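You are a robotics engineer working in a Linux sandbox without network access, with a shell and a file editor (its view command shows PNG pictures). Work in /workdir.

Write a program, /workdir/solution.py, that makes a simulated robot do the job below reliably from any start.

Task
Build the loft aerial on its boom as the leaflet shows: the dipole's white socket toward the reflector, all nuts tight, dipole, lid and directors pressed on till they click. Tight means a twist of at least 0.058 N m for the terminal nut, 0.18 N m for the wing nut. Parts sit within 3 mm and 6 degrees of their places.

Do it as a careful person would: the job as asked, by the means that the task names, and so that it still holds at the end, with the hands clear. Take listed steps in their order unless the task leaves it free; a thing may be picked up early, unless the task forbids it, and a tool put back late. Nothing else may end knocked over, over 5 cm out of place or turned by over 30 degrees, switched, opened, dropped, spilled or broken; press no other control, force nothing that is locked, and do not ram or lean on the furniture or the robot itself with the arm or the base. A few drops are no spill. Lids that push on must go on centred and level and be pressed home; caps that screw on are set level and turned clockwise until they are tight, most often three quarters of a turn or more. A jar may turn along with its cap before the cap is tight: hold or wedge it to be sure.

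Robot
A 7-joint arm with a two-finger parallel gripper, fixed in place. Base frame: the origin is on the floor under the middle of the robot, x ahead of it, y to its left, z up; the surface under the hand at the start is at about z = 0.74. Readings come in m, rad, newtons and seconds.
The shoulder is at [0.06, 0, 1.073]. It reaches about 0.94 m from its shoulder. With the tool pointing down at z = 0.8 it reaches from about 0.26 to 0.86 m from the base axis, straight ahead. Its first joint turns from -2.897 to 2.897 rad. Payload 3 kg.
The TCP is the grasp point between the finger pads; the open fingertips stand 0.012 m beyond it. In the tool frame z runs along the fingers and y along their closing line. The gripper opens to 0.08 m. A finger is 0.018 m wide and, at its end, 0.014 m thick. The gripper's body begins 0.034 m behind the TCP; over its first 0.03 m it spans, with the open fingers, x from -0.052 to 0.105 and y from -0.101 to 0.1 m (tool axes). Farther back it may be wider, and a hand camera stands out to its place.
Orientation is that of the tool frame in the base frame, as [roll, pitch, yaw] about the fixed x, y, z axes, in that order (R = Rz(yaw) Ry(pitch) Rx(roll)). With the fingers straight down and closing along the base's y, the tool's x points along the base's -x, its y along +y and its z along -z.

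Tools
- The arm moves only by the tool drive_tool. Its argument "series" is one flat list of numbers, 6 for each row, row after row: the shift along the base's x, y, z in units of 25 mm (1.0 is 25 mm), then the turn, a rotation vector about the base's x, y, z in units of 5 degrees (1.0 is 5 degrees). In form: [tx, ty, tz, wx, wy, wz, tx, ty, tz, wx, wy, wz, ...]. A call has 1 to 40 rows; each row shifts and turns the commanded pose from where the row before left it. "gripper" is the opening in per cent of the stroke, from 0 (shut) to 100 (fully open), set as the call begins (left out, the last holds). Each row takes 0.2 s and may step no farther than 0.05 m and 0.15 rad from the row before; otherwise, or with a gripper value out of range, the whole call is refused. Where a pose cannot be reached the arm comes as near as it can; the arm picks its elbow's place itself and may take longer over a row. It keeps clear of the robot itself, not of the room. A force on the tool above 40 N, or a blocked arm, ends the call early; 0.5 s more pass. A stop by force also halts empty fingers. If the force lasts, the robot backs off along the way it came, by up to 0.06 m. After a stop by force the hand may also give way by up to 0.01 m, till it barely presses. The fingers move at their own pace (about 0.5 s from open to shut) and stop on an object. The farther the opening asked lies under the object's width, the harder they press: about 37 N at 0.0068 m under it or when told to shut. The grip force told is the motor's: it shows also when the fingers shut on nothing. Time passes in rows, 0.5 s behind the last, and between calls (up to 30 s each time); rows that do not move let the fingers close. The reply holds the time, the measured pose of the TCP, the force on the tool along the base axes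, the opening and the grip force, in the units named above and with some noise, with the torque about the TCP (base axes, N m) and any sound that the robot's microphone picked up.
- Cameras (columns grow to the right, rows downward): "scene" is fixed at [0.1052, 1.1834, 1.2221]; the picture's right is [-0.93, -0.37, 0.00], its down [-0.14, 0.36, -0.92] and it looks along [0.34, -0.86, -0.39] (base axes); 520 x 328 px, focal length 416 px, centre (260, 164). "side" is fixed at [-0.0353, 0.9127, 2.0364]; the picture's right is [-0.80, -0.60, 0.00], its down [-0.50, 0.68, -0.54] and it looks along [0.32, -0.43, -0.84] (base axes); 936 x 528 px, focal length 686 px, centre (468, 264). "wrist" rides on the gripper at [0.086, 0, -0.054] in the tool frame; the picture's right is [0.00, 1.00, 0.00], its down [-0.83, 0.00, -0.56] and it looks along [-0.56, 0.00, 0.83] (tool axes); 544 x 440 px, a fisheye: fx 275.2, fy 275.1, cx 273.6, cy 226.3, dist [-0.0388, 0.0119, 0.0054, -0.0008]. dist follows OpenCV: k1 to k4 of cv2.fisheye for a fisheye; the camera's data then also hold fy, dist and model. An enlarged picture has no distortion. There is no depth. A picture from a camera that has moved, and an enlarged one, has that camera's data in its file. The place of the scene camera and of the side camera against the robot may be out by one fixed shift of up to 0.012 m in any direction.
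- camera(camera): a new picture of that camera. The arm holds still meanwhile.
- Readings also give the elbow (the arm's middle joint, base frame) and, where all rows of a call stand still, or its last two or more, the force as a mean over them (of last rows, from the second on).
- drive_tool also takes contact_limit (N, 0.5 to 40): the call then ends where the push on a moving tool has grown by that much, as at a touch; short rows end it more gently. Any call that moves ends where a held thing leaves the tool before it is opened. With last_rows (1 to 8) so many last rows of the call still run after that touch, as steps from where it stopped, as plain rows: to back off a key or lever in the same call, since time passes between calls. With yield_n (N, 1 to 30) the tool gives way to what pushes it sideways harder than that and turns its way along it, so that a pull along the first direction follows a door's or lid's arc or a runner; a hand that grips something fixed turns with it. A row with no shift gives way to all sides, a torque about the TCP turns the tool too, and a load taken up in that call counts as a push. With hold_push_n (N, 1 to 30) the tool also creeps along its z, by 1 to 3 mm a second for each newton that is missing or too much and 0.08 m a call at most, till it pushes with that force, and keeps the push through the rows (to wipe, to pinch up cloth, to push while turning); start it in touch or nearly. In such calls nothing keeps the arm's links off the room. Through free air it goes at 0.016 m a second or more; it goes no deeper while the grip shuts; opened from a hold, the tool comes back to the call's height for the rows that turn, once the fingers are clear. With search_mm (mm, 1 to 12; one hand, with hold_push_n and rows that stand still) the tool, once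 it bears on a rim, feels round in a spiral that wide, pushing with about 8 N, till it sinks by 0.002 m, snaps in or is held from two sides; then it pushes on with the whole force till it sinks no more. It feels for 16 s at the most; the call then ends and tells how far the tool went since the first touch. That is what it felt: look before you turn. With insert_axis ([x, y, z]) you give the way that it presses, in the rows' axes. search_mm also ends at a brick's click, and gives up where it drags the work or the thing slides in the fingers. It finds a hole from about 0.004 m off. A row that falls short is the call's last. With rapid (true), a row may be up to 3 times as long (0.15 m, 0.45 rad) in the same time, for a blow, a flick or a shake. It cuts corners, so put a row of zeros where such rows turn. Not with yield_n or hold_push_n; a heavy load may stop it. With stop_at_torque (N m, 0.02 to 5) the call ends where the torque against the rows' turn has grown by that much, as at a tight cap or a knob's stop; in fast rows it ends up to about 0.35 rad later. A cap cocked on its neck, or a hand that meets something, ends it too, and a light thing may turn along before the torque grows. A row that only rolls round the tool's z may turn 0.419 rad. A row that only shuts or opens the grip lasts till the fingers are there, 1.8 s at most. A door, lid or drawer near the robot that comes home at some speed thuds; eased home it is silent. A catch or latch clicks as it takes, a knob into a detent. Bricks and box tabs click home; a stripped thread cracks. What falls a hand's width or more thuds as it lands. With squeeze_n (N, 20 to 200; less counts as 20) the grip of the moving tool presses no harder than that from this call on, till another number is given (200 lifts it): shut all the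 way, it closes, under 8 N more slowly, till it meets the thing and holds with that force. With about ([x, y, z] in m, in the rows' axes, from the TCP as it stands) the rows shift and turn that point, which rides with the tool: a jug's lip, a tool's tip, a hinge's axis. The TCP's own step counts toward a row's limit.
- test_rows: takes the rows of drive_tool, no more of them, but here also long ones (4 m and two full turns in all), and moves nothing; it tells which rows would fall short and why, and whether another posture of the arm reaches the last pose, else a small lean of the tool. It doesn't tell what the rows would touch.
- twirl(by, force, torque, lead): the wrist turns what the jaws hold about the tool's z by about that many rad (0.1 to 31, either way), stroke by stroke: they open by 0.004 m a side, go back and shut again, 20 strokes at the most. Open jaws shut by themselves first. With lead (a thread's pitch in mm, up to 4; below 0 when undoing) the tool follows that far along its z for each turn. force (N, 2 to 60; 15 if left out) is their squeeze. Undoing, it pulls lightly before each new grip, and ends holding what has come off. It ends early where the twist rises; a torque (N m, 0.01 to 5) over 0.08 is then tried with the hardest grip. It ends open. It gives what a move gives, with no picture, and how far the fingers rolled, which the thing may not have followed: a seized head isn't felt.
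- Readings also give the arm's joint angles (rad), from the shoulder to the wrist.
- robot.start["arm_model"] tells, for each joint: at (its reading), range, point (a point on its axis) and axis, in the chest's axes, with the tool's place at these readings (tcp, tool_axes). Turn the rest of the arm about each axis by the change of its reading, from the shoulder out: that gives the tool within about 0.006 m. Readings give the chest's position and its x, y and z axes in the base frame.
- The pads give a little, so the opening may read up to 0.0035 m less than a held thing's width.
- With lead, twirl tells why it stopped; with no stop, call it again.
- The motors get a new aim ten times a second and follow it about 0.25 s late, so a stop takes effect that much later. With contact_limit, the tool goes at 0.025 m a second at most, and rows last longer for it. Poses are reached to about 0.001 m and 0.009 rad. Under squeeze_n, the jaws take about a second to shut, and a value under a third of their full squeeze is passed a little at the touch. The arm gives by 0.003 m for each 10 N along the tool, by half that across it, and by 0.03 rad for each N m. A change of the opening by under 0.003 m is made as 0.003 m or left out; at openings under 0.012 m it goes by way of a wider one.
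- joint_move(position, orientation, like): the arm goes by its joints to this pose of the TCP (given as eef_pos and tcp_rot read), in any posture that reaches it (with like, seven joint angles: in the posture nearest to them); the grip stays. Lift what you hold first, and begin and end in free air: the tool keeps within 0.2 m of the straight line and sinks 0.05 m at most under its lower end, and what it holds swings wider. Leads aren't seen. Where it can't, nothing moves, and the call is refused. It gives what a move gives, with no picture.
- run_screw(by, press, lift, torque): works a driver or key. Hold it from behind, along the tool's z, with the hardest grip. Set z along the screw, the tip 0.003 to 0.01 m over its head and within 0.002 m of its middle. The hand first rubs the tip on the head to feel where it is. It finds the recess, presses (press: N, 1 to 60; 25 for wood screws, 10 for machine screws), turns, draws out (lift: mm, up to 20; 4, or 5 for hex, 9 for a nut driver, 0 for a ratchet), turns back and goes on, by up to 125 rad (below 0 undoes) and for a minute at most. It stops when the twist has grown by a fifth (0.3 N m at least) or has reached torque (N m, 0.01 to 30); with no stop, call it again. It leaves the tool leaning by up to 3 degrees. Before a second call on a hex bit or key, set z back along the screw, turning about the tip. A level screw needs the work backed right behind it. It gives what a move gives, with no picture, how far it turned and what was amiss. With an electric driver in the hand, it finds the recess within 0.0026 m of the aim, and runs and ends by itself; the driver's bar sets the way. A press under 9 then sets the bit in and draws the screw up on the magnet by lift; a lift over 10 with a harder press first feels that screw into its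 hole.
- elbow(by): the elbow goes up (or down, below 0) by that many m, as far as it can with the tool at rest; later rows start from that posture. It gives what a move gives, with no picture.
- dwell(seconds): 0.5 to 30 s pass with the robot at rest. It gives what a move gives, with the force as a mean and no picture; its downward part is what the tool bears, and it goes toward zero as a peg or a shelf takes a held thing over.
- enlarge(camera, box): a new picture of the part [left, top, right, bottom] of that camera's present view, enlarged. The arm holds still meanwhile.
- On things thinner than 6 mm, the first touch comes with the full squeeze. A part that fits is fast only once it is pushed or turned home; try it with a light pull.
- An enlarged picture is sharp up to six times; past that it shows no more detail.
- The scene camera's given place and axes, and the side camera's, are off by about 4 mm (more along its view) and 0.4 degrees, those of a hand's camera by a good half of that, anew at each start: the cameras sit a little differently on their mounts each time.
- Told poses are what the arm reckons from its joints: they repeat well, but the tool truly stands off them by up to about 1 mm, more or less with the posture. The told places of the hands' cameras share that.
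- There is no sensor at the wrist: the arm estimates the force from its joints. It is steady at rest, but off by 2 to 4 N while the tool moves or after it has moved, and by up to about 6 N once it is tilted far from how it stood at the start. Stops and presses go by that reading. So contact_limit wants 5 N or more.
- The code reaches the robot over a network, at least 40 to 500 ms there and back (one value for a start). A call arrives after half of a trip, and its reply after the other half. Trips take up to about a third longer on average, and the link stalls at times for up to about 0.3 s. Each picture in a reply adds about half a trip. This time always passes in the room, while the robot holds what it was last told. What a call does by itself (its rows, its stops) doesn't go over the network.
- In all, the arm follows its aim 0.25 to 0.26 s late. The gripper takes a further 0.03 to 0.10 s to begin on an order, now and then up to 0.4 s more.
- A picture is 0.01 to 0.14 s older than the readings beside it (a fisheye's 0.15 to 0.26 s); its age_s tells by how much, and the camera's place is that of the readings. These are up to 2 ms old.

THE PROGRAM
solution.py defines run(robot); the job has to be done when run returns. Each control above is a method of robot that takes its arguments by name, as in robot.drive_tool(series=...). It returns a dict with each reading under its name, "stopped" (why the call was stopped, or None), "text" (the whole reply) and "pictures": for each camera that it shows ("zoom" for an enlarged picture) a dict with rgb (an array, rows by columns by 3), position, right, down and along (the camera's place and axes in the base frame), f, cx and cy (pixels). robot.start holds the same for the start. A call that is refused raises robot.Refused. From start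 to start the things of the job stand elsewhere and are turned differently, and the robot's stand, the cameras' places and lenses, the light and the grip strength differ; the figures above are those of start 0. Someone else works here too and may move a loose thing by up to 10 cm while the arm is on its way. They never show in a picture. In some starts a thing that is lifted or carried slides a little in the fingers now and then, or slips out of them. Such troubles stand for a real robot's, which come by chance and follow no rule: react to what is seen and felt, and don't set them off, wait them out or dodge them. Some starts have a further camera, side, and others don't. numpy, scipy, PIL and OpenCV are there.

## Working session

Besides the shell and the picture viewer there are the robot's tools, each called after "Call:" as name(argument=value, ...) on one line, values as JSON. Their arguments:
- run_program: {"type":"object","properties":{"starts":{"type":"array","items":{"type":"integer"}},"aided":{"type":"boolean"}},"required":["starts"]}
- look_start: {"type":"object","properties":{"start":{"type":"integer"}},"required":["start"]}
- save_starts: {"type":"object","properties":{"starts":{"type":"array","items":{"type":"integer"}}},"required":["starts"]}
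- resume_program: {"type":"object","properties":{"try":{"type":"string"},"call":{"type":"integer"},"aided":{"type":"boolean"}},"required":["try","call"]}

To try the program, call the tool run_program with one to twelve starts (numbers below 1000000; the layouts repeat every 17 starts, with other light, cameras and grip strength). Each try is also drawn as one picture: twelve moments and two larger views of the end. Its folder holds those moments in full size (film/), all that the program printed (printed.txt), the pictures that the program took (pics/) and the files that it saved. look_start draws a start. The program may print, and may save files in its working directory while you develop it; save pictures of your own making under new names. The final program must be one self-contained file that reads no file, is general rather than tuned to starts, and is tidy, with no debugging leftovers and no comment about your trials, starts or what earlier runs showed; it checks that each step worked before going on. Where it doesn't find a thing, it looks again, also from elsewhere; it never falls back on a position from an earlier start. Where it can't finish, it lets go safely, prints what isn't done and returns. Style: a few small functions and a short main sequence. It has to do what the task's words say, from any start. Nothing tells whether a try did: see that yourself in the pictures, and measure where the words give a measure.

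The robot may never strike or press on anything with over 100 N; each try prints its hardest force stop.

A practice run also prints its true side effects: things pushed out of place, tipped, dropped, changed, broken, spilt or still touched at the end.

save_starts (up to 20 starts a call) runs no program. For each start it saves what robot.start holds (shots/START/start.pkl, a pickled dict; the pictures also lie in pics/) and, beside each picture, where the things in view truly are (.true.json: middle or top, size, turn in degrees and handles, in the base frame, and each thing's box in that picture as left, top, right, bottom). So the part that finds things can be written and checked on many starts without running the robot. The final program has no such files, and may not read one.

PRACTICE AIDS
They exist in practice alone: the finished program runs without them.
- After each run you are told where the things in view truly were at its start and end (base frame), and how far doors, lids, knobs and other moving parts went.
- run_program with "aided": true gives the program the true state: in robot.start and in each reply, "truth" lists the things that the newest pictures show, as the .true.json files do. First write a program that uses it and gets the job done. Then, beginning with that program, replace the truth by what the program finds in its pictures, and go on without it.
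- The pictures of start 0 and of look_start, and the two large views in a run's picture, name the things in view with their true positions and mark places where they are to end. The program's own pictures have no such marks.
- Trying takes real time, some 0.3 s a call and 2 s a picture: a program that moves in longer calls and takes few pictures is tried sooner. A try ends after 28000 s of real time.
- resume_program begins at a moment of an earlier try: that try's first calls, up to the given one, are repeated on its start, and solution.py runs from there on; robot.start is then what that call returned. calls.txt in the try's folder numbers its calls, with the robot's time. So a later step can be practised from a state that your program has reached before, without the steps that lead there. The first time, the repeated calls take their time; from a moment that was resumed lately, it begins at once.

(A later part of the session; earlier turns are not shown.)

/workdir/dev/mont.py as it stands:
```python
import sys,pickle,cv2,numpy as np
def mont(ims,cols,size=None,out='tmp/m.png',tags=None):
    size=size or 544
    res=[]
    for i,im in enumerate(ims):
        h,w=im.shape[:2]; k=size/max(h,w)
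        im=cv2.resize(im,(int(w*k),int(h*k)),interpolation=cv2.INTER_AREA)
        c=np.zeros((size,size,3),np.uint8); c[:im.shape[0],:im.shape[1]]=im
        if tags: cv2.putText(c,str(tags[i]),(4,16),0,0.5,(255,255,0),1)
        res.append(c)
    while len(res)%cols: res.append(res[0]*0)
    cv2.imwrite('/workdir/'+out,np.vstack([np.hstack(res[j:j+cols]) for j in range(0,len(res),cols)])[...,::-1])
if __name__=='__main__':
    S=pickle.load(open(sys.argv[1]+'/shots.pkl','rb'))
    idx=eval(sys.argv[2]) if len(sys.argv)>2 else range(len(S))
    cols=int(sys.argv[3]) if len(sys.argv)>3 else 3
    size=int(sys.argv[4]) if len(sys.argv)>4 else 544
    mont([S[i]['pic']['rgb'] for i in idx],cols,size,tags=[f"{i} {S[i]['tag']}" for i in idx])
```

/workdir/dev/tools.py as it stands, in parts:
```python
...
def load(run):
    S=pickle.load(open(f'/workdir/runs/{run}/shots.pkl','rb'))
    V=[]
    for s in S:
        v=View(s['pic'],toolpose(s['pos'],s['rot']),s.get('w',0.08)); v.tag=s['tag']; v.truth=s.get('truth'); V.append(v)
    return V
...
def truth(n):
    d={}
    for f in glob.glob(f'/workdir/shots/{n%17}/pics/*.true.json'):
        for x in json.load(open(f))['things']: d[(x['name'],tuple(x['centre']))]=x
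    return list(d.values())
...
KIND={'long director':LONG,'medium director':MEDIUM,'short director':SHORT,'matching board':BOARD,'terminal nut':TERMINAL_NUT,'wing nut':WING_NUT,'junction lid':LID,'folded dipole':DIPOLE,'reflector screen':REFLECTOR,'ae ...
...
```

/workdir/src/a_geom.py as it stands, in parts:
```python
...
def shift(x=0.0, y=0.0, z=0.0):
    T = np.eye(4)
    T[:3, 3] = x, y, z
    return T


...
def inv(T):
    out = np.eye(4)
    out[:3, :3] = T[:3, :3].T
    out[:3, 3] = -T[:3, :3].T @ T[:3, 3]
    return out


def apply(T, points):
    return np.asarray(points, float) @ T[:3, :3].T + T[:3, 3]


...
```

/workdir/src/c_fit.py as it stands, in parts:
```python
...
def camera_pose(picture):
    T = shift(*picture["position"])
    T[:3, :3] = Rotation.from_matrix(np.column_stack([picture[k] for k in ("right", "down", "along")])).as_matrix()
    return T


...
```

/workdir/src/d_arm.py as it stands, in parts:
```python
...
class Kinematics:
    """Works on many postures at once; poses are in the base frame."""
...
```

```bash
cd /workdir; cat dev/e7.py dev/e8.py dev/build.sh dev/show.sh; ls runs | tail -12; cat dev/t_survey.py
```

```text
def opening(robot, n):
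    arm = Arm(robot)
    bench = Bench(find_boom(arm))
    log('cal', calibrate(arm, bench), bench.boom[:3, 3], arm.correction[:3, 3] * 1000, rotvec(arm.correction) * 1000)
    L = pickle.load(open('/workdir/tmp/layouts.pkl', 'rb'))[n]; bench.leaflet = L['leaflet']
    for name, T in L['parts']:
        next(p for p in bench.parts if p.kind.name == name and p.pose is None).pose = T
    return arm, bench

def prepare(arm, bench, part, seen):
    grasp, source, target, settled = plan_preparation(arm.kinematics, bench, part)
    log('PREP', part.kind.name, 'hold', part.kind.holds.index(grasp.hold), 'twist', grasp.twist, 'lean', np.degrees(np.arcsin(-source.tool[2, 0])), np.degrees(np.arcsin(-target.tool[2, 0])))
    if take(arm, bench, part, grasp, source, seen):
        put_down(arm, bench, part, grasp, target, settled)

def fetch(arm, bench, part):
    for _ in range(5):
        seen = locate(arm, bench, part)
        plan = next(filter(None, (plan_mount(arm.kinematics, bench, bench.room(part), part, part.pose, m) for m in MARGINS)), None)
        if not plan: prepare(arm, bench, part, seen); continue
        grasp, source, target = plan
        seat = target.tool @ inv(grasp.tool)
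        if take(arm, bench, part, grasp, source, seen): return grasp, target, seat
        raise RuntimeError('take')

def hover(arm, bench, part, grasp, target, seat):
    room = bench.room(part)
    h = next(h for h in np.arange(0.01, 0.08, 0.002) if room.around(part.shape, shift(z=h) @ seat) > 0.006)
    travel(arm, room, shift(z=h) @ seat @ grasp.tool, target.posture, [(part.shape, inv(grasp.tool))])
    assert holding(arm, grasp)
    near = apply(bench.boom, [apply(inv(bench.boom), seat[:3, 3]) + (x, 0, 0) for x in (-0.055, 0.055)])
    view = arm.look(np.vstack([near, np.clip(corners(part, arm.tool @ inv(grasp.tool)), seat[:3, 3] - 0.06, seat[:3, 3] + 0.09)]), 0.004)
    held, share = in_hand(view, part, grasp, bench.things(part))
    fixed = [(BOOM, bench.boom)] + [(p.shape, p.pose) for p in bench.parts if p.mounted]
    def scene(v):
        return [(view, s, shift(*v) @ T, view.hand() + [(part.shape, view.tool @ inv(held))] + [(a, shift(*v) @ b) for a, b in fixed if b is not T]) for s, T in fixed]
    v, share = fit(scene, (1.5 * MM, 1.5 * MM, 0.4 * MM), (10, 5, 2.5, 1.5))
    log('target', share, v * 1000, 'hover', h, 'view', len(VIEWS) - 1)
    seat = shift(*v) @ seat
    arm.settle(shift(z=h - 0.003) @ seat @ held, apply(inv(held), (0, 0, part.shape.low[2])))
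    return held, seat, h

def creep(arm, seat, held, h, limit, step=MM):
    arm.drive([], rest=3); f0 = np.array(arm.reading['contact_force']); out = []
    for k in range(70):
        z = (arm.tool @ inv(held) - seat)[2, 3]
        arm.move(shift(z=-(step if z < 0.014 else 3 * MM)) @ arm.aim, rest=2)
        f = arm.reading['contact_force'] - f0; d = (arm.tool @ inv(held) - seat)[:3, 3] * 1000
        snd = [l for l in arm.reading['text'].split('\n') if 'sound' in l or 'heard' in l or 'click' in l]
        out.append(f"{d[2]:.1f}:{f[2]:.0f}" + (str(snd) if snd else ''))
        if f[2] > limit or arm.reading['stopped'] or d[2] < -3: break
    log('CREEP', ' '.join(out), 'xy', d[:2], 'f', f)

def run(robot):
    robot = watch(robot)
    try:
        arm, bench = opening(robot, 1)
        save_state(arm, bench, 'open')
        prepare(arm, bench, bench.parts[2], locate(arm, bench, bench.parts[2]))
        for k in (0, 1):
            part = bench.parts[k]
            grasp, target, seat = fetch(arm, bench, part)
            held, seat, h = hover(arm, bench, part, grasp, target, seat)
            save_state(arm, bench, f'hover{k}'); pickle.dump((held, seat, h), open(f'hover{k}.pkl', 'wb'))
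            creep(arm, seat, held, h, 8)
            if k == 0:
                assert (arm.tool @ inv(held) - seat)[2, 3] < 0.002
                arm.grip(0.012); arm.move(shift(z=0.04) @ arm.aim)
                part.pose, part.mounted = seat, True
                arm.look(corners(part, seat)); log('mounted', check(part.kind, seat))
        arm.look(apply(seat, (0, 0, 0.01)), 0.03); log('nut', check(part.kind, seat))
    except Exception:
        log(traceback.format_exc())
    dump()
def run(robot):
    robot = watch(robot)
    try:
        arm, bench = load_state(robot, '/workdir/runs/024_start222/state_m5.pkl')
        for k in (7, 8, 9):
            part, grasp, held, seat = mount(arm, bench, k, 25)
            leave(arm, bench, part, grasp)
    except Exception:
        log(traceback.format_exc())
    dump()
#!/bin/bash
# build.sh main.py : joins the sources and a main part into solution.py
cd /workdir; cat src/[a-y]_*.py "$@" > solution.py; python3 -m py_compile solution.py && wc -l solution.py
#!/bin/bash
# show.sh RUN : the log without the calls, but with their stops and sounds
cat /workdir/runs/$1*/log.txt | grep -vE '^   > .* [0-9.]+  (\[.stops so far[^,]*,[^,]*\])?$' | sed -E "s/; the commanded pose is now the measured one//g; s/\(the readings are from after the stop\)//g; s/\[.stopped in row[^]]*\]//" | cut -c1-${2:-260}
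014_start208
015_start222
016_start222
017_start222
018_start222
019_start222
020_start222
021_start222
022_start222
023_start222
024_start222
025_start222
exec(open('/workdir/dev/tools.py').read())
LAY=pickle.load(open('/workdir/tmp/layouts.pkl','rb'))
ims=[];tags=[];R={}
for n in eval(sys.argv[1]):
    D=data(n); V=D['views']; b=Bench(D['boom']); t=time.time()
    v=V[D['n0']-1]
    b.leaflet=spot_leaflet(v,b); L=LAY[n%17]['leaflet']
    out=f"{n} leaf {np.round(LOGGED[-1][1:4],2)} {b.leaflet is not None and np.round(np.array(gap(L,b.leaflet))*(1000,1))} |"; b.leaflet=L if b.leaflet is None else b.leaflet
    for i in range(D['n1'],D['n1']+6):
        FOUND.clear(); before=[p.pose is not None for p in b.parts]
        notice(V[i],b)
        for p,was in zip(b.parts,before):
            if was and p.pose is None: out+=f' LOST {p.kind.name}@{i}'
        for f,spot in FOUND:
            xs=[x for x in D['truth'] if KIND.get(x['name']) is f.kind]
            x=min(xs,key=lambda x:np.linalg.norm(err(f.kind,f.pose,x)[0])); d,tilt=err(f.kind,f.pose,x)
            right=np.linalg.norm(d)<8 and abs(tilt-x['tilt'])<25
            R.setdefault((f.kind.name,right),[]).append((f.quality,f.in_sight,f.edges,f.sure))
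            if f.sure!=right and f.in_sight>0.5:
                out+=f" [{'FALSE' if f.sure else 'miss'} {f.kind.name}@{i} q{f.quality:.2f} s{f.in_sight:.2f} e{f.edges:.2f} d{np.linalg.norm(d):.0f} t{tilt:.0f}/{x['tilt']}]"
                v=V[i]; c=v.project(apply(f.pose,f.kind.middle)).astype(int); r=int(f.kind.radius*v.f/0.4*1.1)+25
                ims.append(draw(v,[(f.kind.shape,f.pose,[])],k=2)[max(0,2*(c[1]-r)):max(9,2*(c[1]+r)),max(0,2*(c[0]-r)):max(9,2*(c[0]+r))]); tags.append(f'{n} {i}')
    for p in b.parts:
        if p.pose is None: out+=f' MISSING {p.kind.name}'; continue
        xs=[x for x in D['truth'] if KIND.get(x['name']) is p.kind]
        x=min(xs,key=lambda x:np.linalg.norm(err(p.kind,p.pose,x)[0])); d,tilt=err(p.kind,p.pose,x)
        if np.linalg.norm(d)>4 or abs(tilt-x['tilt'])>25: out+=f' OFF {p.kind.name} {d.round()} {tilt:.0f}'
    print(out,round(time.time()-t),flush=True)
for k,a in sorted(R.items()): print(k,len(a),np.min(a,0).round(2),np.median(a,0).round(2),np.max(a,0).round(2))
ims=[i for i in ims if i.size]
if ims: mont(ims[:18],6,300,tags=tags)
```

```bash
cd /workdir; for r in 017 018 019 020 021; do echo "== $r"; cat runs/$r*/log.txt | cut -c1-330 | tail -14; done 2>/dev/null | cut -c1-300 | head -90; ls runs/025*; ls runs/020*
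```

```text
== 017
tcp_rot: [-3.133, 0.002, -2.35]
contact_force: [-0.7, -0.8, 1.0]
mean force: [0.69, 0.51, 6.39]
wrist_torque: [0.09, 0.15, 0.03]
gripper_width: 0.0018
grip_force: 32.0
joint angles: [1.407, 0.613, 0.033, 1.763, -0.038, 0.771, 0.67]
elbow: [0.0982, 0.2461, 1.284]
joints allow a turn about the tool's z of: [1.92, -4.887]
the tool went since the first touch: [-0.0021, 0.0012, -0.0104]
chest position: [-0.0003, -0.0001, 1.073]
chest axes: [[1.0, 0.0, 0.0], [0.0, 1.0, 0.0], [0.0, 0.0, 1.0]]
stopped in row 5: it sank and bears again, or is held from two sides; the commanded pose is now the measured one
[true d [1.1, 0.1, 1.3] tilt 0 yaw -45.0 vs -44.7]
== 018
   > 223.0 drive_tool {'series': 3, 'contact_limit': 8} p [0.1545, 0.4067, 0.76] F [-0.1, -1.1, 0.7] Tz -0.04 w 0.0265 0.0  
   > 223.9 drive_tool {'series': 1, 'contact_limit': 8} p [0.1544, 0.407, 0.7562] F [0.9, 0.3, 0.9] Tz -0.08 w 0.0265 0.1  
   > 224.8 drive_tool {'series': 1, 'contact_limit': 8} p [0.1544, 0.4068, 0.7562] F [0.8, 0.3, 1.0] Tz -0.08 w 0.0265 0.0  
   > 225.6 drive_tool {'series': 1, 'contact_limit': 8} p [0.1535, 0.4073, 0.7552] F [1.6, 0.6, 0.7] Tz 0.01 w 0.0265 0.1  
   > 226.5 drive_tool {'series': 1, 'contact_limit': 8} p [0.1537, 0.4072, 0.7561] F [1.2, 1.1, 0.1] Tz -0.11 w 0.0265 0.1  
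   > 228.2 drive_tool {'series': 4, 'gripper': 0.0, 'squeeze_n': 60} p [0.1537, 0.4072, 0.756] F [1.3, 1.1, 0.2] Tz -0.1 w 0.0129 32.1  
gripped 12.9 13.8 [-0.1339, 0.1227, 0.1136]
   > 230.6 drive_tool {'series': 6, 'contact_limit': 12} p [0.1546, 0.4072, 0.7916] F [-1.7, 0.3, -1.1] Tz -0.1 w 0.0129 31.4  
   > 236.1 drive_tool {'series': 24} p [0.1823, 0.6254, 0.8709] F [0.4, 0.2, -0.2] Tz 0.03 w 0.0129 32.5  
   > 237.1 drive_tool {'series': 1} p [0.1826, 0.6253, 0.8545] F [0.3, 0.6, 0.1] Tz 0.14 w 0.0129 32.1  
in hand wing nut 0.7143 [-0.9257, 0.2452, -0.4286] [-0.0474, -0.0568, -0.2891] [true d [0.0, -0.1, 0.6] tilt 3 yaw 135.0 vs 135.6]
target 0.8574 [-0.5589, -0.2468, 0.8056] hover 0.016 view 5
   > 238.3 drive_tool {'series': 1} p [0.182, 0.6244, 0.8515] F [-1.2, 0.2, 1.2] Tz 0.08 w 0.0129 32.2  
STATE hover1 calls 129 views 6
== 019
[1.17, 0.11, 5.96, 1.39, 0.71, -22.77] [0.06, -0.13, -0.01]
   > 247.8 drive_tool {'series': 2, 'hold_push_n': 4, 'stop_at_torque': 0.3} p [0.1808, 0.6253, 0.8443] F [-0.5, -2.6, 5.2] Tz -0.03 w 0.0122 31.8  
[1.15, 0.11, 5.86, 2.52, 1.01, -47.04] [0.06, -0.15, -0.03]
   > 249.5 drive_tool {'series': 3, 'hold_push_n': 4, 'stop_at_torque': 0.3} p [0.1808, 0.6254, 0.8442] F [0.1, -1.7, 4.7] Tz -0.06 w 0.0122 32.5  
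[1.09, -0.03, 5.75, 3.43, 1.29, -71.05] [0.1, 0.1, -0.06]
   > 250.8 drive_tool {'series': 3, 'hold_push_n': 4, 'stop_at_torque': 0.3} p [0.1808, 0.6254, 0.8441] F [0.3, 0.4, 0.7] Tz 0.12 w 0.0122 31.6  
[0.97, 0.04, 5.65, 4.6, 1.73, -94.99] [-0.02, 0.18, 0.12]
   > 252.1 drive_tool {'series': 3, 'hold_push_n': 4, 'stop_at_torque': 0.3} p [0.1808, 0.6255, 0.844] F [-2.0, 0.5, 3.6] Tz 0.03 w 0.0122 32.0  
[0.98, 0.08, 5.54, 5.86, 2.14, -118.8] [-0.16, -0.58, 0.03]
   > 253.4 drive_tool {'series': 3, 'hold_push_n': 4, 'stop_at_torque': 0.3} p [0.181, 0.6256, 0.8439] F [0.4, -0.1, 3.7] Tz -0.05 w 0.0122 32.0  
[0.94, -0.05, 5.45, 7.27, 2.24, -142.71] [0.0, -0.02, -0.05]
   > 254.7 drive_tool {'series': 3, 'hold_push_n': 4, 'stop_at_torque': 0.3} p [0.1809, 0.6256, 0.8438] F [-0.3, -1.6, 5.2] Tz -0.03 w 0.0122 32.3  
[0.93, 0.04, 5.34, 7.96, 2.14, -166.91] [0.11, -0.08, -0.03]
[true d [1.2, -0.6, 0.4] tilt 0 yaw -9.0 vs -32.3]
== 020
   > 315.6 drive_tool {'series': 4} p [0.1808, 0.6254, 0.843] F [-2.1, 2.4, -0.6] Tz 0.11 w 0.0173 0.9  
TQ -86.7 130.0 0.11
   > 317.4 drive_tool {'series': 4} p [0.1809, 0.6252, 0.843] F [-0.3, 1.8, -1.4] Tz 0.1 w 0.0175 1.0  
TQ -88.6 129.0 0.1
   > 319.2 drive_tool {'series': 4} p [0.1809, 0.6253, 0.843] F [0.2, 1.3, 0.4] Tz 0.02 w 0.0173 0.9  
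TQ -90.5 126.0 0.02
   > 320.9 drive_tool {'series': 4} p [0.1809, 0.6252, 0.843] F [-0.5, -0.6, 0.8] Tz 0.02 w 0.0173 1.0  
TQ -92.7 124.0 0.02
   > 322.7 drive_tool {'series': 4} p [0.1809, 0.6252, 0.843] F [-0.7, 0.4, 0.6] Tz 0.02 w 0.0173 0.1  
TQ -94.4 122.0 0.02
   > 324.4 drive_tool {'series': 4} p [0.1809, 0.6254, 0.8429] F [-1.6, 1.2, 0.0] Tz -0.01 w 0.0175 1.2  
TQ -96.6 120.0 -0.01
   > 326.2 drive_tool {'series': 4} p [0.1808, 0.6254, 0.8429] F [0.4, -0.1, 1.0] Tz 0.04 w 0.0175 1.1  
TQ -98.4 119.0 0.04
== 021
TQ -151.2 68.0 0.94 0.0168
   > 511.1 drive_tool {'series': 1} p [0.1805, 0.6259, 0.8396] F [-1.0, 0.0, 0.3] Tz 1.28 w 0.017 31.6  
   > 512.4 drive_tool {'series': 3} p [0.1805, 0.6259, 0.8396] F [-1.0, 0.3, 0.4] Tz 0.95 w 0.017 32.0  
TQ -152.7 66.0 0.95 0.017
   > 513.6 drive_tool {'series': 1} p [0.1805, 0.6259, 0.8395] F [-1.0, -0.1, 1.5] Tz 1.23 w 0.017 31.7  
   > 514.8 drive_tool {'series': 3} p [0.1806, 0.6259, 0.8395] F [0.6, 2.6, -0.3] Tz 0.98 w 0.0173 32.1  
TQ -154.1 65.0 0.98 0.0173
   > 516.0 drive_tool {'series': 1} p [0.1805, 0.6259, 0.8395] F [1.4, 1.5, 0.2] Tz 1.23 w 0.0173 32.2  
   > 517.3 drive_tool {'series': 3} p [0.1805, 0.6259, 0.8395] F [2.2, 1.4, 0.4] Tz 1.0 w 0.0175 32.0  
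TQ -155.5 64.0 1.0 0.0175
   > 518.5 drive_tool {'series': 1} p [0.1806, 0.6259, 0.8395] F [0.0, -1.6, 1.9] Tz 1.27 w 0.0175 31.9  
   > 519.8 drive_tool {'series': 3} p [0.1806, 0.6259, 0.8395] F [2.0, -0.4, 0.7] Tz 0.92 w 0.0179 20.4  
TQ -157.3 63.0 0.92 0.0179
   > 520.9 drive_tool {'series': 1} p [0.1806, 0.626, 0.8395] F [0.4, -0.8, 0.5] Tz 0.97 w 0.0184 21.9  
calls.txt
dump.pkl
film
film.png
hover7.pkl
log.txt
pics
printed.txt
solution.py
state_hover7.pkl
state_m7.pkl
calls.txt
dump.pkl
film
film.png
log.txt
pics
printed.txt
solution.py
```

```bash
cd /workdir; for r in 019 020 021 023; do echo "== $r"; awk '/^def run/{p=1} p' runs/$r*/solution.py; done | cut -c1-220; grep -n "TQ\|twirl" runs/021*/log.txt | head -30 | cut -c1-200
```

```text
== 019
def run(robot):
    robot = watch(robot)
    try:
        arm, bench = load_state(robot, '/workdir/runs/018_start222/state_hover1.pkl')
        held, seat, h = pickle.load(open('/workdir/runs/018_start222/hover1.pkl', 'rb'))
        part = bench.parts[1]
        log(where(arm, seat, held), arm.joints)
        arm.drive([], rest=5, hold_push_n=8, search_mm=3)
        log(where(arm, seat, held))
        arm.look(apply(seat, (0, 0, 0.01)), 0.025); log(check(part.kind, arm.tool @ inv(held)))
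        for k in range(8):
            if arm.joints[6] > 1.6: break
            arm.move(arm.aim @ turn(Z, 24), degrees=12, hold_push_n=4, stop_at_torque=0.3)
            log(where(arm, seat, held), arm.reading['wrist_torque'])
        arm.look(apply(seat, (0, 0, 0.01)), 0.025); log(check(part.kind, arm.tool @ inv(held)))
    except Exception:
        log(traceback.format_exc())
    dump()
== 020
def run(robot):
    robot = watch(robot)
    try:
        arm, bench = load_state(robot, '/workdir/runs/018_start222/state_hover1.pkl')
        held, seat, h = pickle.load(open('/workdir/runs/018_start222/hover1.pkl', 'rb'))
        part = bench.parts[1]
        arm.grip(0.017)
        z = 5.3
        axis = arm.tool
        for k in range(12):
            lift = shift(z=0.02)
            T = arm.aim
            back = T @ turn(Z, -215)
            arm.drive([shift(z=0.01) @ T, lift @ T] + [lift @ T @ turn(Z, -a) for a in np.linspace(0, 215, 11)[1:]] + [lift @ back])
            z = max(0, z - 0.75 * (k > 0))
            low = shift(z=seat[2, 3] + (15.5 + z) * MM - back[2, 3]) @ back
            arm.move(low, step=0.01, contact_limit=8)
            free = arm.drive([low @ turn(Z, a) for a in np.linspace(0, 215, 19)[1:]], stop_at_torque=0.25)
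            arm.look(apply(seat, (0, 0, 0.01)), 0.025); log(k, free, arm.joints[6], check(part.kind, seat @ turn(Z, heading(arm.tool[:3, 0]) - heading(seat[:3, 0]))))
            if not free: break
        out = []
        for k in range(30):
            arm.move(arm.aim @ turn(Z, 2), rest=3)
            arm.look(apply(seat, (0, 0, 0.01)), 0.025)
            x = [x for x in LAST if x['name'] == 'wing nut'][0]
            log('TQ', round(heading(arm.tool[:3, 0]), 1), x['yaw'], arm.reading['wrist_torque'][2])
            if 'crack' in arm.reading['text'] or abs(arm.reading['wrist_torque'][2]) > 2: break
    except Exception:
        log(traceback.format_exc())
    dump()
== 021
def run(robot):
    robot = watch(robot)
    try:
        arm, bench = load_state(robot, '/workdir/runs/018_start222/state_hover1.pkl')
        held, seat, h = pickle.load(open('/workdir/runs/018_start222/hover1.pkl', 'rb'))
        part = bench.parts[1]
        arm.grip(0.017)
        z = 5.3
        axis = arm.tool
        def nut():
            arm.look(apply(seat, (0, 0, 0.01)), 0.025)
            return [x for x in LAST if x['name'] == 'wing nut'][0]
        for k in range(12):
            lift = shift(z=0.02)
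            T = arm.aim
            back = T @ turn(Z, -215)
            arm.drive([shift(z=0.01) @ T, lift @ T] + [lift @ T @ turn(Z, -a) for a in np.linspace(0, 215, 11)[1:]] + [lift @ back])
            z = max(0, z - 0.75 * (k > 0))
            low = shift(z=seat[2, 3] + (15.5 + z) * MM - back[2, 3]) @ back
            arm.move(low, step=0.01, contact_limit=8)
            free = arm.drive([low @ turn(Z, a) for a in np.linspace(0, 215, 41)[1:]], stop_at_torque=0.45)
            x = nut()
            log(k, free, arm.joints[6], x['centre'], x['yaw'], 'calls', CALLS[0] - 129 + 139)
            if not free: break
        out = []
        for k in range(40):
            arm.drive([], rest=3)
            x = nut()
            log('TQ', round(heading(arm.tool[:3, 0]), 1), x['yaw'], arm.reading['wrist_torque'][2], arm.opening)
            if abs(arm.reading['wrist_torque'][2]) > 3: break
            arm.move(arm.aim @ turn(Z, 1.5))
            if 'crack' in arm.reading['text']: break
    except Exception:
        log(traceback.format_exc())
    dump()
== 023
def run(robot):
    robot = watch(robot)
    try:
        arm, bench = load_state(robot, '/workdir/runs/022_start222/state_hover4.pkl')
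        held, seat, h, w = pickle.load(open('/workdir/runs/022_start222/hover4.pkl', 'rb'))
        CALLS[0] = 299
        def nut():
            arm.look(apply(seat, (0, 0, 0.01)), 0.025)
            return [(x['centre'], x['yaw']) for x in LAST if x['name'] == 'terminal nut'][0]
        log(arm.joints)
        for k in range(7):
            arm.call('twirl', by=12.0, force=15, torque=0.075, lead=0.7)
            log(where(arm, seat, held), nut(), arm.joints[6], CALLS[0])
            if 'twist' in arm.reading['text'] and k > 3: break
    except Exception:
        log(traceback.format_exc())
    dump()
51:TQ -99.8 116.0 0.4 0.0161
54:TQ -101.2 116.0 0.57 0.0163
57:TQ -102.6 115.0 0.61 0.0166
60:TQ -103.9 114.0 0.58 0.0168
63:TQ -105.5 113.0 0.52 0.017
66:TQ -106.9 112.0 0.54 0.017
69:TQ -108.3 109.0 0.84 0.0159
72:TQ -109.4 106.0 0.77 0.0152
75:TQ -111.0 103.0 0.69 0.0145
78:TQ -112.3 101.0 0.71 0.0143
81:TQ -115.1 99.0 -0.02 0.017
84:TQ -116.9 99.0 0.14 0.017
87:TQ -118.3 99.0 0.16 0.0175
90:TQ -118.2 98.0 0.87 0.0156
93:TQ -120.0 96.0 0.81 0.0154
96:TQ -121.2 94.0 0.91 0.015
99:TQ -122.9 92.0 0.73 0.0147
102:TQ -124.6 90.0 0.9 0.0147
105:TQ -125.8 89.0 0.89 0.0147
108:TQ -127.2 87.0 0.86 0.0147
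111:TQ -128.9 86.0 0.87 0.0147
114:TQ -130.4 84.0 0.94 0.0147
117:TQ -131.8 83.0 0.89 0.015
120:TQ -133.4 82.0 0.95 0.015
123:TQ -134.7 81.0 1.03 0.0152
126:TQ -136.4 79.0 0.9 0.0154
129:TQ -137.8 78.0 0.93 0.0154
132:TQ -139.4 77.0 0.95 0.0156
135:TQ -140.9 76.0 0.89 0.0156
138:TQ -142.4 75.0 0.89 0.0159
```

```bash
cd /workdir; cat > /tmp/d.py <<'E'
exec(open('/workdir/dev/tools.py').read())
LAY=pickle.load(open('/workdir/tmp/layouts.pkl','rb'))
for n in range(17):
    B=inv(LAY[n]['boom']@shift(z=-0.08)); out=[]
    for x in truth(n):
        if x['name'] in KIND or 'boom' in x['name']: continue
        c=apply(B,x['centre'])
        if c[0]>-0.75 and c[0]<0.9: out.append(f"{x['name']}({c[0]:.2f},{c[1]:.2f},{c[2]:.2f} s{np.round(x['size'],2).tolist()})")
    R=[T for nm,T in LAY[n]['parts'] if nm=='reflector'][0]
    print(n,apply(B,R[:3,3])[:2].round(2),' '.join(out))
print(Kinematics(LAY[0]['start']).low,Kinematics(LAY[0]['start']).high)
E
python3 /tmp/d.py | cut -c1-420
```

```text
0 [-0.24  0.04] 
1 [-0.21  0.09] 
2 [-0.32 -0.04] 
3 [-0.25  0.12] 
4 [-0.24 -0.03] 
5 [-0.18 -0.1 ] 
6 [-0.25  0.08] 
7 [-0.23  0.18] 
8 [-0.3 -0. ] 
9 [-0.24 -0.04] 
10 [-0.27  0.02] 
11 [-0.25 -0.12] 
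12 [-0.29  0.11] 
13 [-0.28 -0.01] 
14 [-0.21  0.08] 
15 [-0.23 -0.07] 
16 [-0.28  0.03] 
[-2.8623 -1.7279 -2.8623  0.1047 -2.8623 -0.576  -3.6477] [2.8623 1.7279 2.8623 3.0369 2.8623 3.1241 2.0769]
```

```bash
cd /workdir; cat > /tmp/d.py <<'E'
exec(open('/workdir/dev/tools.py').read())
LAY=pickle.load(open('/workdir/tmp/layouts.pkl','rb'))
ims=[];tags=[]
for n in (2,8,10,12,13,16):
    S=LAY[n]['start']; p=S['pictures']['scene']; im=cv2.resize(p['rgb'],None,fx=1.5,fy=1.5); C=camera_pose(p); tb=LAY[n]['boom']@shift(z=-0.08)
    def P(q):
        q=apply(inv(C)@tb,q); return (1.5*(np.array([p['cx'],p['cy']])+p['f']*q[:,:2]/q[:,2:])).astype('i4')
    cv2.polylines(im,[P([(-0.42,-0.2,0),(-0.42,0.4,0)])],False,(255,0,0))
    ims.append(im[:480,:760])
cv2.imwrite('tmp/m.png',np.vstack([np.hstack(ims[:2]),np.hstack(ims[2:4]),np.hstack(ims[4:])])[...,::-1])
E
python3 /tmp/d.py
```

```text
Traceback (most recent call last):
  File "/tmp/d.py", line 5, in <module>
    S=LAY[n]['start']; p=S['pictures']['scene']; im=cv2.resize(p['rgb'],None,fx=1.5,fy=1.5); C=camera_pose(p); tb=LAY[n]['boom']@shift(z=-0.08)
                         ~^^^^^^^^^^^^
KeyError: 'pictures'
```

View /workdir/tmp/m.png

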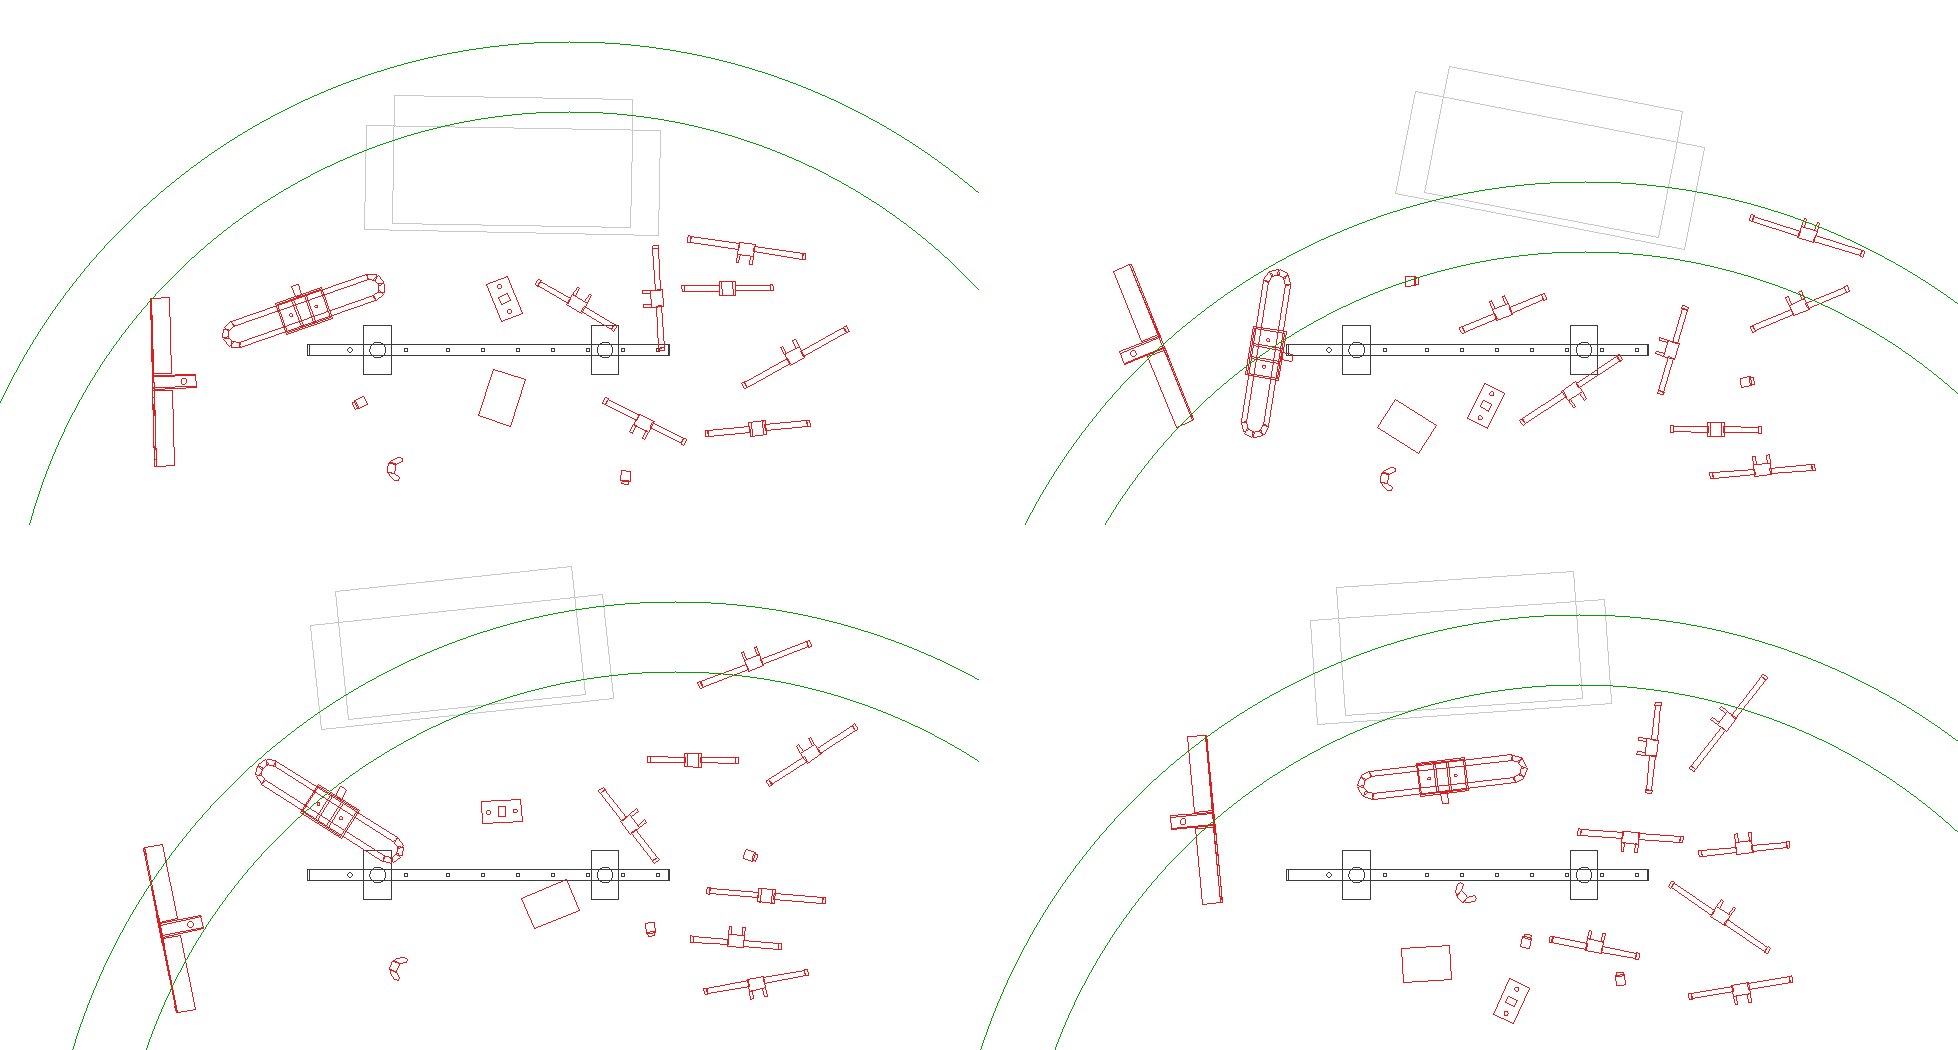

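```bash
cd /workdir; sed -i "s#S=LAY\[n\]\['start'\]#S=pickle.load(open(f'shots/{n}/start.pkl','rb'))#" /tmp/d.py && python3 /tmp/d.py
```

```text
(no output)
```

View /workdir/tmp/m.png

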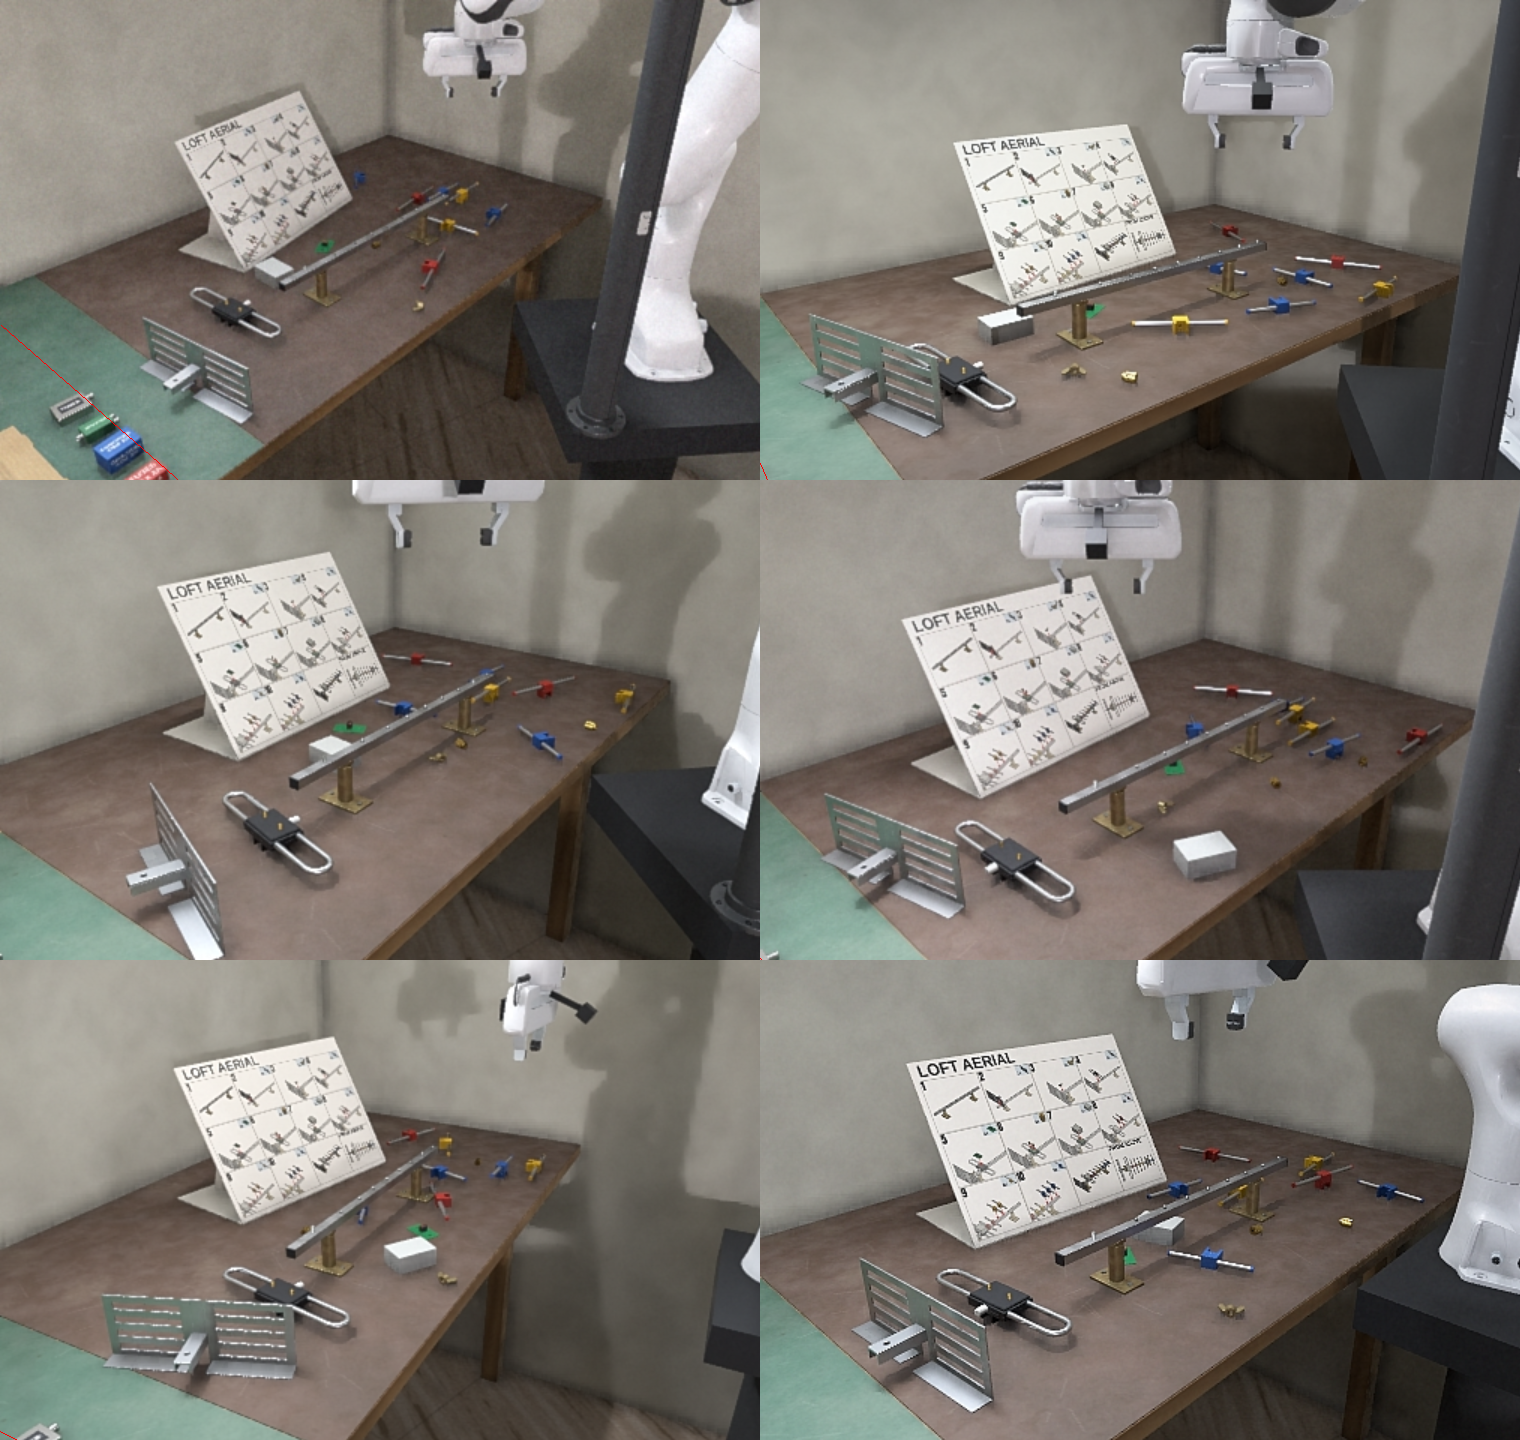

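```bash
cd /workdir; cat > /tmp/d.py <<'E'
exec(open('/workdir/dev/tools.py').read())
for n,uv in ((2,(600,420)),(12,(1480-760,945-480)),(2,(665,365))):
    S=pickle.load(open(f'shots/{n}/start.pkl','rb')); p=S['pictures']['scene']; C=camera_pose(p)
    d=C[:3,:3]@np.r_[(np.array(uv)/1.5-(p['cx'],p['cy']))/p['f'],1]
    print(n,C[:3,3],C[:3,3]+d*(0.745-C[2,3])/d[2])
E
python3 /tmp/d.py
```

```text
2 [-0.932   0.5563  1.4913] [-0.1731  0.1693  0.745 ]
12 [-0.5641  0.4222  1.2879] [0.0269 0.0394 0.745 ]
2 [-0.932   0.5563  1.4913] [-0.0514  0.0108  0.745 ]
```

View /workdir/start0/pics/000_side.png

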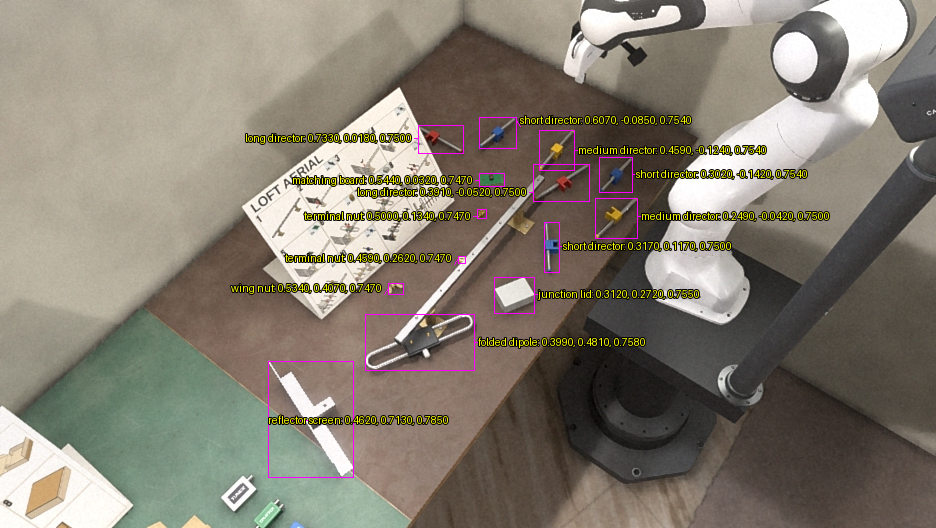

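```bash
cd /workdir; grep -h -A1 "twirl" runs/023*/log.txt runs/024*/log.txt | cut -c1-520 | head -30; grep -h "search_mm" runs/02[245]*/log.txt | cut -c1-480 | head -6; grep -h "left the tool" runs/014*/log.txt | cut -c1-500
```

```text
   > 690.4 twirl {'by': 12.0, 'force': 15, 'torque': 0.075, 'lead': 0.7} p [0.2238, 0.5553, 0.8657] F [0.2, 0.4, -0.9] Tz 0.08 w 0.0216 0.1  ['fingers rolled: 12.008', 'strokes: 5']
[-1.26, 0.92, 4.06, -0.34, 0.29, -149.18] ([0.224, 0.556, 0.85], -134.0) 0.504 301
   > 737.4 twirl {'by': 12.0, 'force': 15, 'torque': 0.075, 'lead': 0.7} p [0.2236, 0.5551, 0.8648] F [0.3, 1.3, -0.1] Tz 0.03 w 0.0216 0.0  ['fingers rolled: 12.008', 'strokes: 6']
[-1.59, 0.32, 3.15, 0.0, 0.04, -117.66] ([0.224, 0.556, 0.848], -102.0) 0.002 303
   > 784.3 twirl {'by': 12.0, 'force': 15, 'torque': 0.075, 'lead': 0.7} p [0.2238, 0.5546, 0.8635] F [-0.1, 3.7, -1.6] Tz -0.08 w 0.0216 0.1  ['fingers rolled: 12.008', 'strokes: 6']
[-1.24, -0.38, 1.85, 0.13, -0.19, -85.75] ([0.224, 0.556, 0.847], -70.0) -0.485 305
   > 799.0 twirl {'by': 12.0, 'force': 15, 'torque': 0.075, 'lead': 0.7} p [0.2237, 0.5558, 0.8636] F [-0.7, 1.6, -0.1] Tz 0.01 w 0.0219 0.0 the twist at the wrist rose to the torque asked for ['fingers rolled: 1.536', 'strokes: 3', 'stopped: the twist at the wrist rose to the torque asked for']
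[-1.62, 1.18, 1.96, 0.48, 0.19, -137.32] ([0.224, 0.556, 0.847], 174.0) 0.374 307
   > 810.2 twirl {'by': 12.0, 'force': 15, 'torque': 0.075, 'lead': 0.7} p [0.2239, 0.556, 0.8635] F [0.1, -0.7, 0.2] Tz -0.03 w 0.0216 0.1 the twist at the wrist rose to the torque asked for ['fingers rolled: 0.017', 'strokes: 2', 'stopped: the twist at the wrist rose to the torque asked for']
[-1.59, 1.47, 1.86, 0.49, 0.19, -138.92] ([0.224, 0.556, 0.847], 170.0) 0.4 309
--
   > 821.1 twirl {'by': 1.0, 'force': 15, 'torque': 0.1, 'lead': 0.7} p [0.224, 0.5559, 0.8637] F [0.4, 0.2, -0.1] Tz 0.11 w 0.0216 0.0 the twist at the wrist rose to the torque asked for ['fingers rolled: 0.035', 'strokes: 2', 'stopped: the twist at the wrist rose to the torque asked for']
0.1 ([0.224, 0.556, 0.847], 169.0) 311
   > 829.4 twirl {'by': 1.0, 'force': 15, 'torque': 0.13, 'lead': 0.7} p [0.2239, 0.5556, 0.8637] F [-0.2, 0.3, -1.1] Tz 0.17 w 0.0209 0.0  ['fingers rolled: 0.995', 'strokes: 1']
0.13 ([0.224, 0.556, 0.847], 166.0) 313
   > 843.6 twirl {'by': 1.0, 'force': 15, 'torque': 0.17, 'lead': 0.7} p [0.2229, 0.5557, 0.8637] F [-0.6, 1.3, -0.6] Tz 0.05 w 0.0221 0.0  ['fingers rolled: 0.995', 'strokes: 2']
0.17 ([0.224, 0.556, 0.847], 165.0) 315
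   > 857.5 twirl {'by': 1.0, 'force': 15, 'torque': 0.22, 'lead': 0.7} p [0.224, 0.5553, 0.8641] F [-0.7, 1.9, -0.3] Tz 0.0 w 0.0219 0.1  ['fingers rolled: 0.995', 'strokes: 2']
0.22 ([0.224, 0.556, 0.847], 164.0) 317
   > 864.9 twirl {'by': 1.0, 'force': 15, 'torque': 0.3, 'lead': 0.7} p [0.2239, 0.555, 0.864] F [0.1, 1.1, -0.6] Tz -0.01 w 0.0216 0.1  ['fingers rolled: 0.995', 'strokes: 1']
0.3 ([0.224, 0.556, 0.847], 163.0) 319
   > 877.5 twirl {'by': 1.0, 'force': 15, 'torque': 0.4, 'lead': 0.7} p [0.2245, 0.5547, 0.8642] F [-0.4, 2.0, -1.7] Tz 0.12 w 0.0216 0.0  ['fingers rolled: 0.995', 'strokes: 1']
0.4 ([0.224, 0.556, 0.847], 163.0) 321
--
   > 1021.8 twirl {'by': 31, 'force': 15, 'torque': 0.08, 'lead': 0.7} p [0.2505, 0.5824, 0.8662] F [-0.1, 1.9, -0.8] Tz 0.04 w 0.0216 0.0  ['fingers rolled: 20.071', 'strokes: 7']
   > 1094.8 twirl {'by': 31, 'force': 15, 'torque': 0.08, 'lead': 0.7} p [0.2505, 0.583, 0.865] F [0.2, 1.9, -0.5] Tz 0.09 w 0.0209 0.0 the twist at the wrist rose to the torque asked for ['fingers rolled: 17.575', 'strokes: 8', 'stopped: the twist at the wrist rose to the torque asked for']
[-1.62, 1.98, 2.73, 0.4, 0.67, -136.8]
   > 464.7 drive_tool {'series': 5, 'hold_push_n': 25, 'search_mm': 3} p [0.2363, 0.5696, 0.8304] F [1.3, 0.8, 1.8] Tz 0.07 w 0.0697 32.1 stopped in row 5: it sank and bears again, or is held from two sides; the commanded pose is now the measured one ['the tool went since the first touch: [-0.0018, 0.0013, -0.0048]', 'heard: snap', 'stopped in row 5: it sank and bears again, or is held from two sides; the commanded pose is now the measured one']
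   > 558.8 drive_tool {'series': 5, 'hold_push_n': 6, 'search_mm': 3} p [0.2378, 0.5681, 0.8518] F [-4.1, 6.6, -0.8] Tz -0.03 w 0.0131 31.8  ['the tool went since the first touch: [0.0009, 0.0001, 0.0003]']
   > 651.8 drive_tool {'series': 5, 'hold_push_n': 6, 'search_mm': 3} p [0.225, 0.5557, 0.8673] F [0.1, 0.0, 1.1] Tz 0.25 w 0.0124 31.9 stopped in row 5: it sank and bears again, or is held from two sides; the commanded pose is now the measured one ['the tool went since the first touch: [-0.0007, 0.0004, -0.0003]', 'stopped in row 5: it sank and bears again, or is held from two sides; the commanded pose is now the measured one']
   > 961.6 drive_tool {'series': 5, 'hold_push_n': 6, 'search_mm': 3} p [0.2521, 0.5829, 0.8682] F [0.4, 2.7, 2.6] Tz 0.07 w 0.0124 32.1 stopped in row 5: it sank and bears again, or is held from two sides; the commanded pose is now the measured one ['the tool went since the first touch: [-0.0001, 0.0, 0.0]', 'stopped in row 5: it sank and bears again, or is held from two sides; the commanded pose is now the measured one']
   > 1146.8 drive_tool {'series': 5, 'hold_push_n': 25, 'search_mm': 3} p [0.2797, 0.5268, 0.8332] F [0.6, 2.1, -1.1] Tz 0.0 w 0.0196 32.2 stopped in row 5: it sank and bears again, or is held from two sides; the commanded pose is now the measured one ['the tool went since the first touch: [0.0, -0.0004, -0.001]', 'heard: snap', 'stopped in row 5: it sank and bears again, or is held from two sides; the commanded pose is now the measured one']
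   > 48.0 drive_tool {'series': 33} p [-0.0034, 0.7821, 0.9212] F [0.5, -0.4, -1.1] Tz 0.22 w 0.0 33.5 stopped in row 4: the held thing left the tool; the commanded pose is now the measured one ['stopped in row 4: the held thing left the tool; the commanded pose is now the measured one']
```

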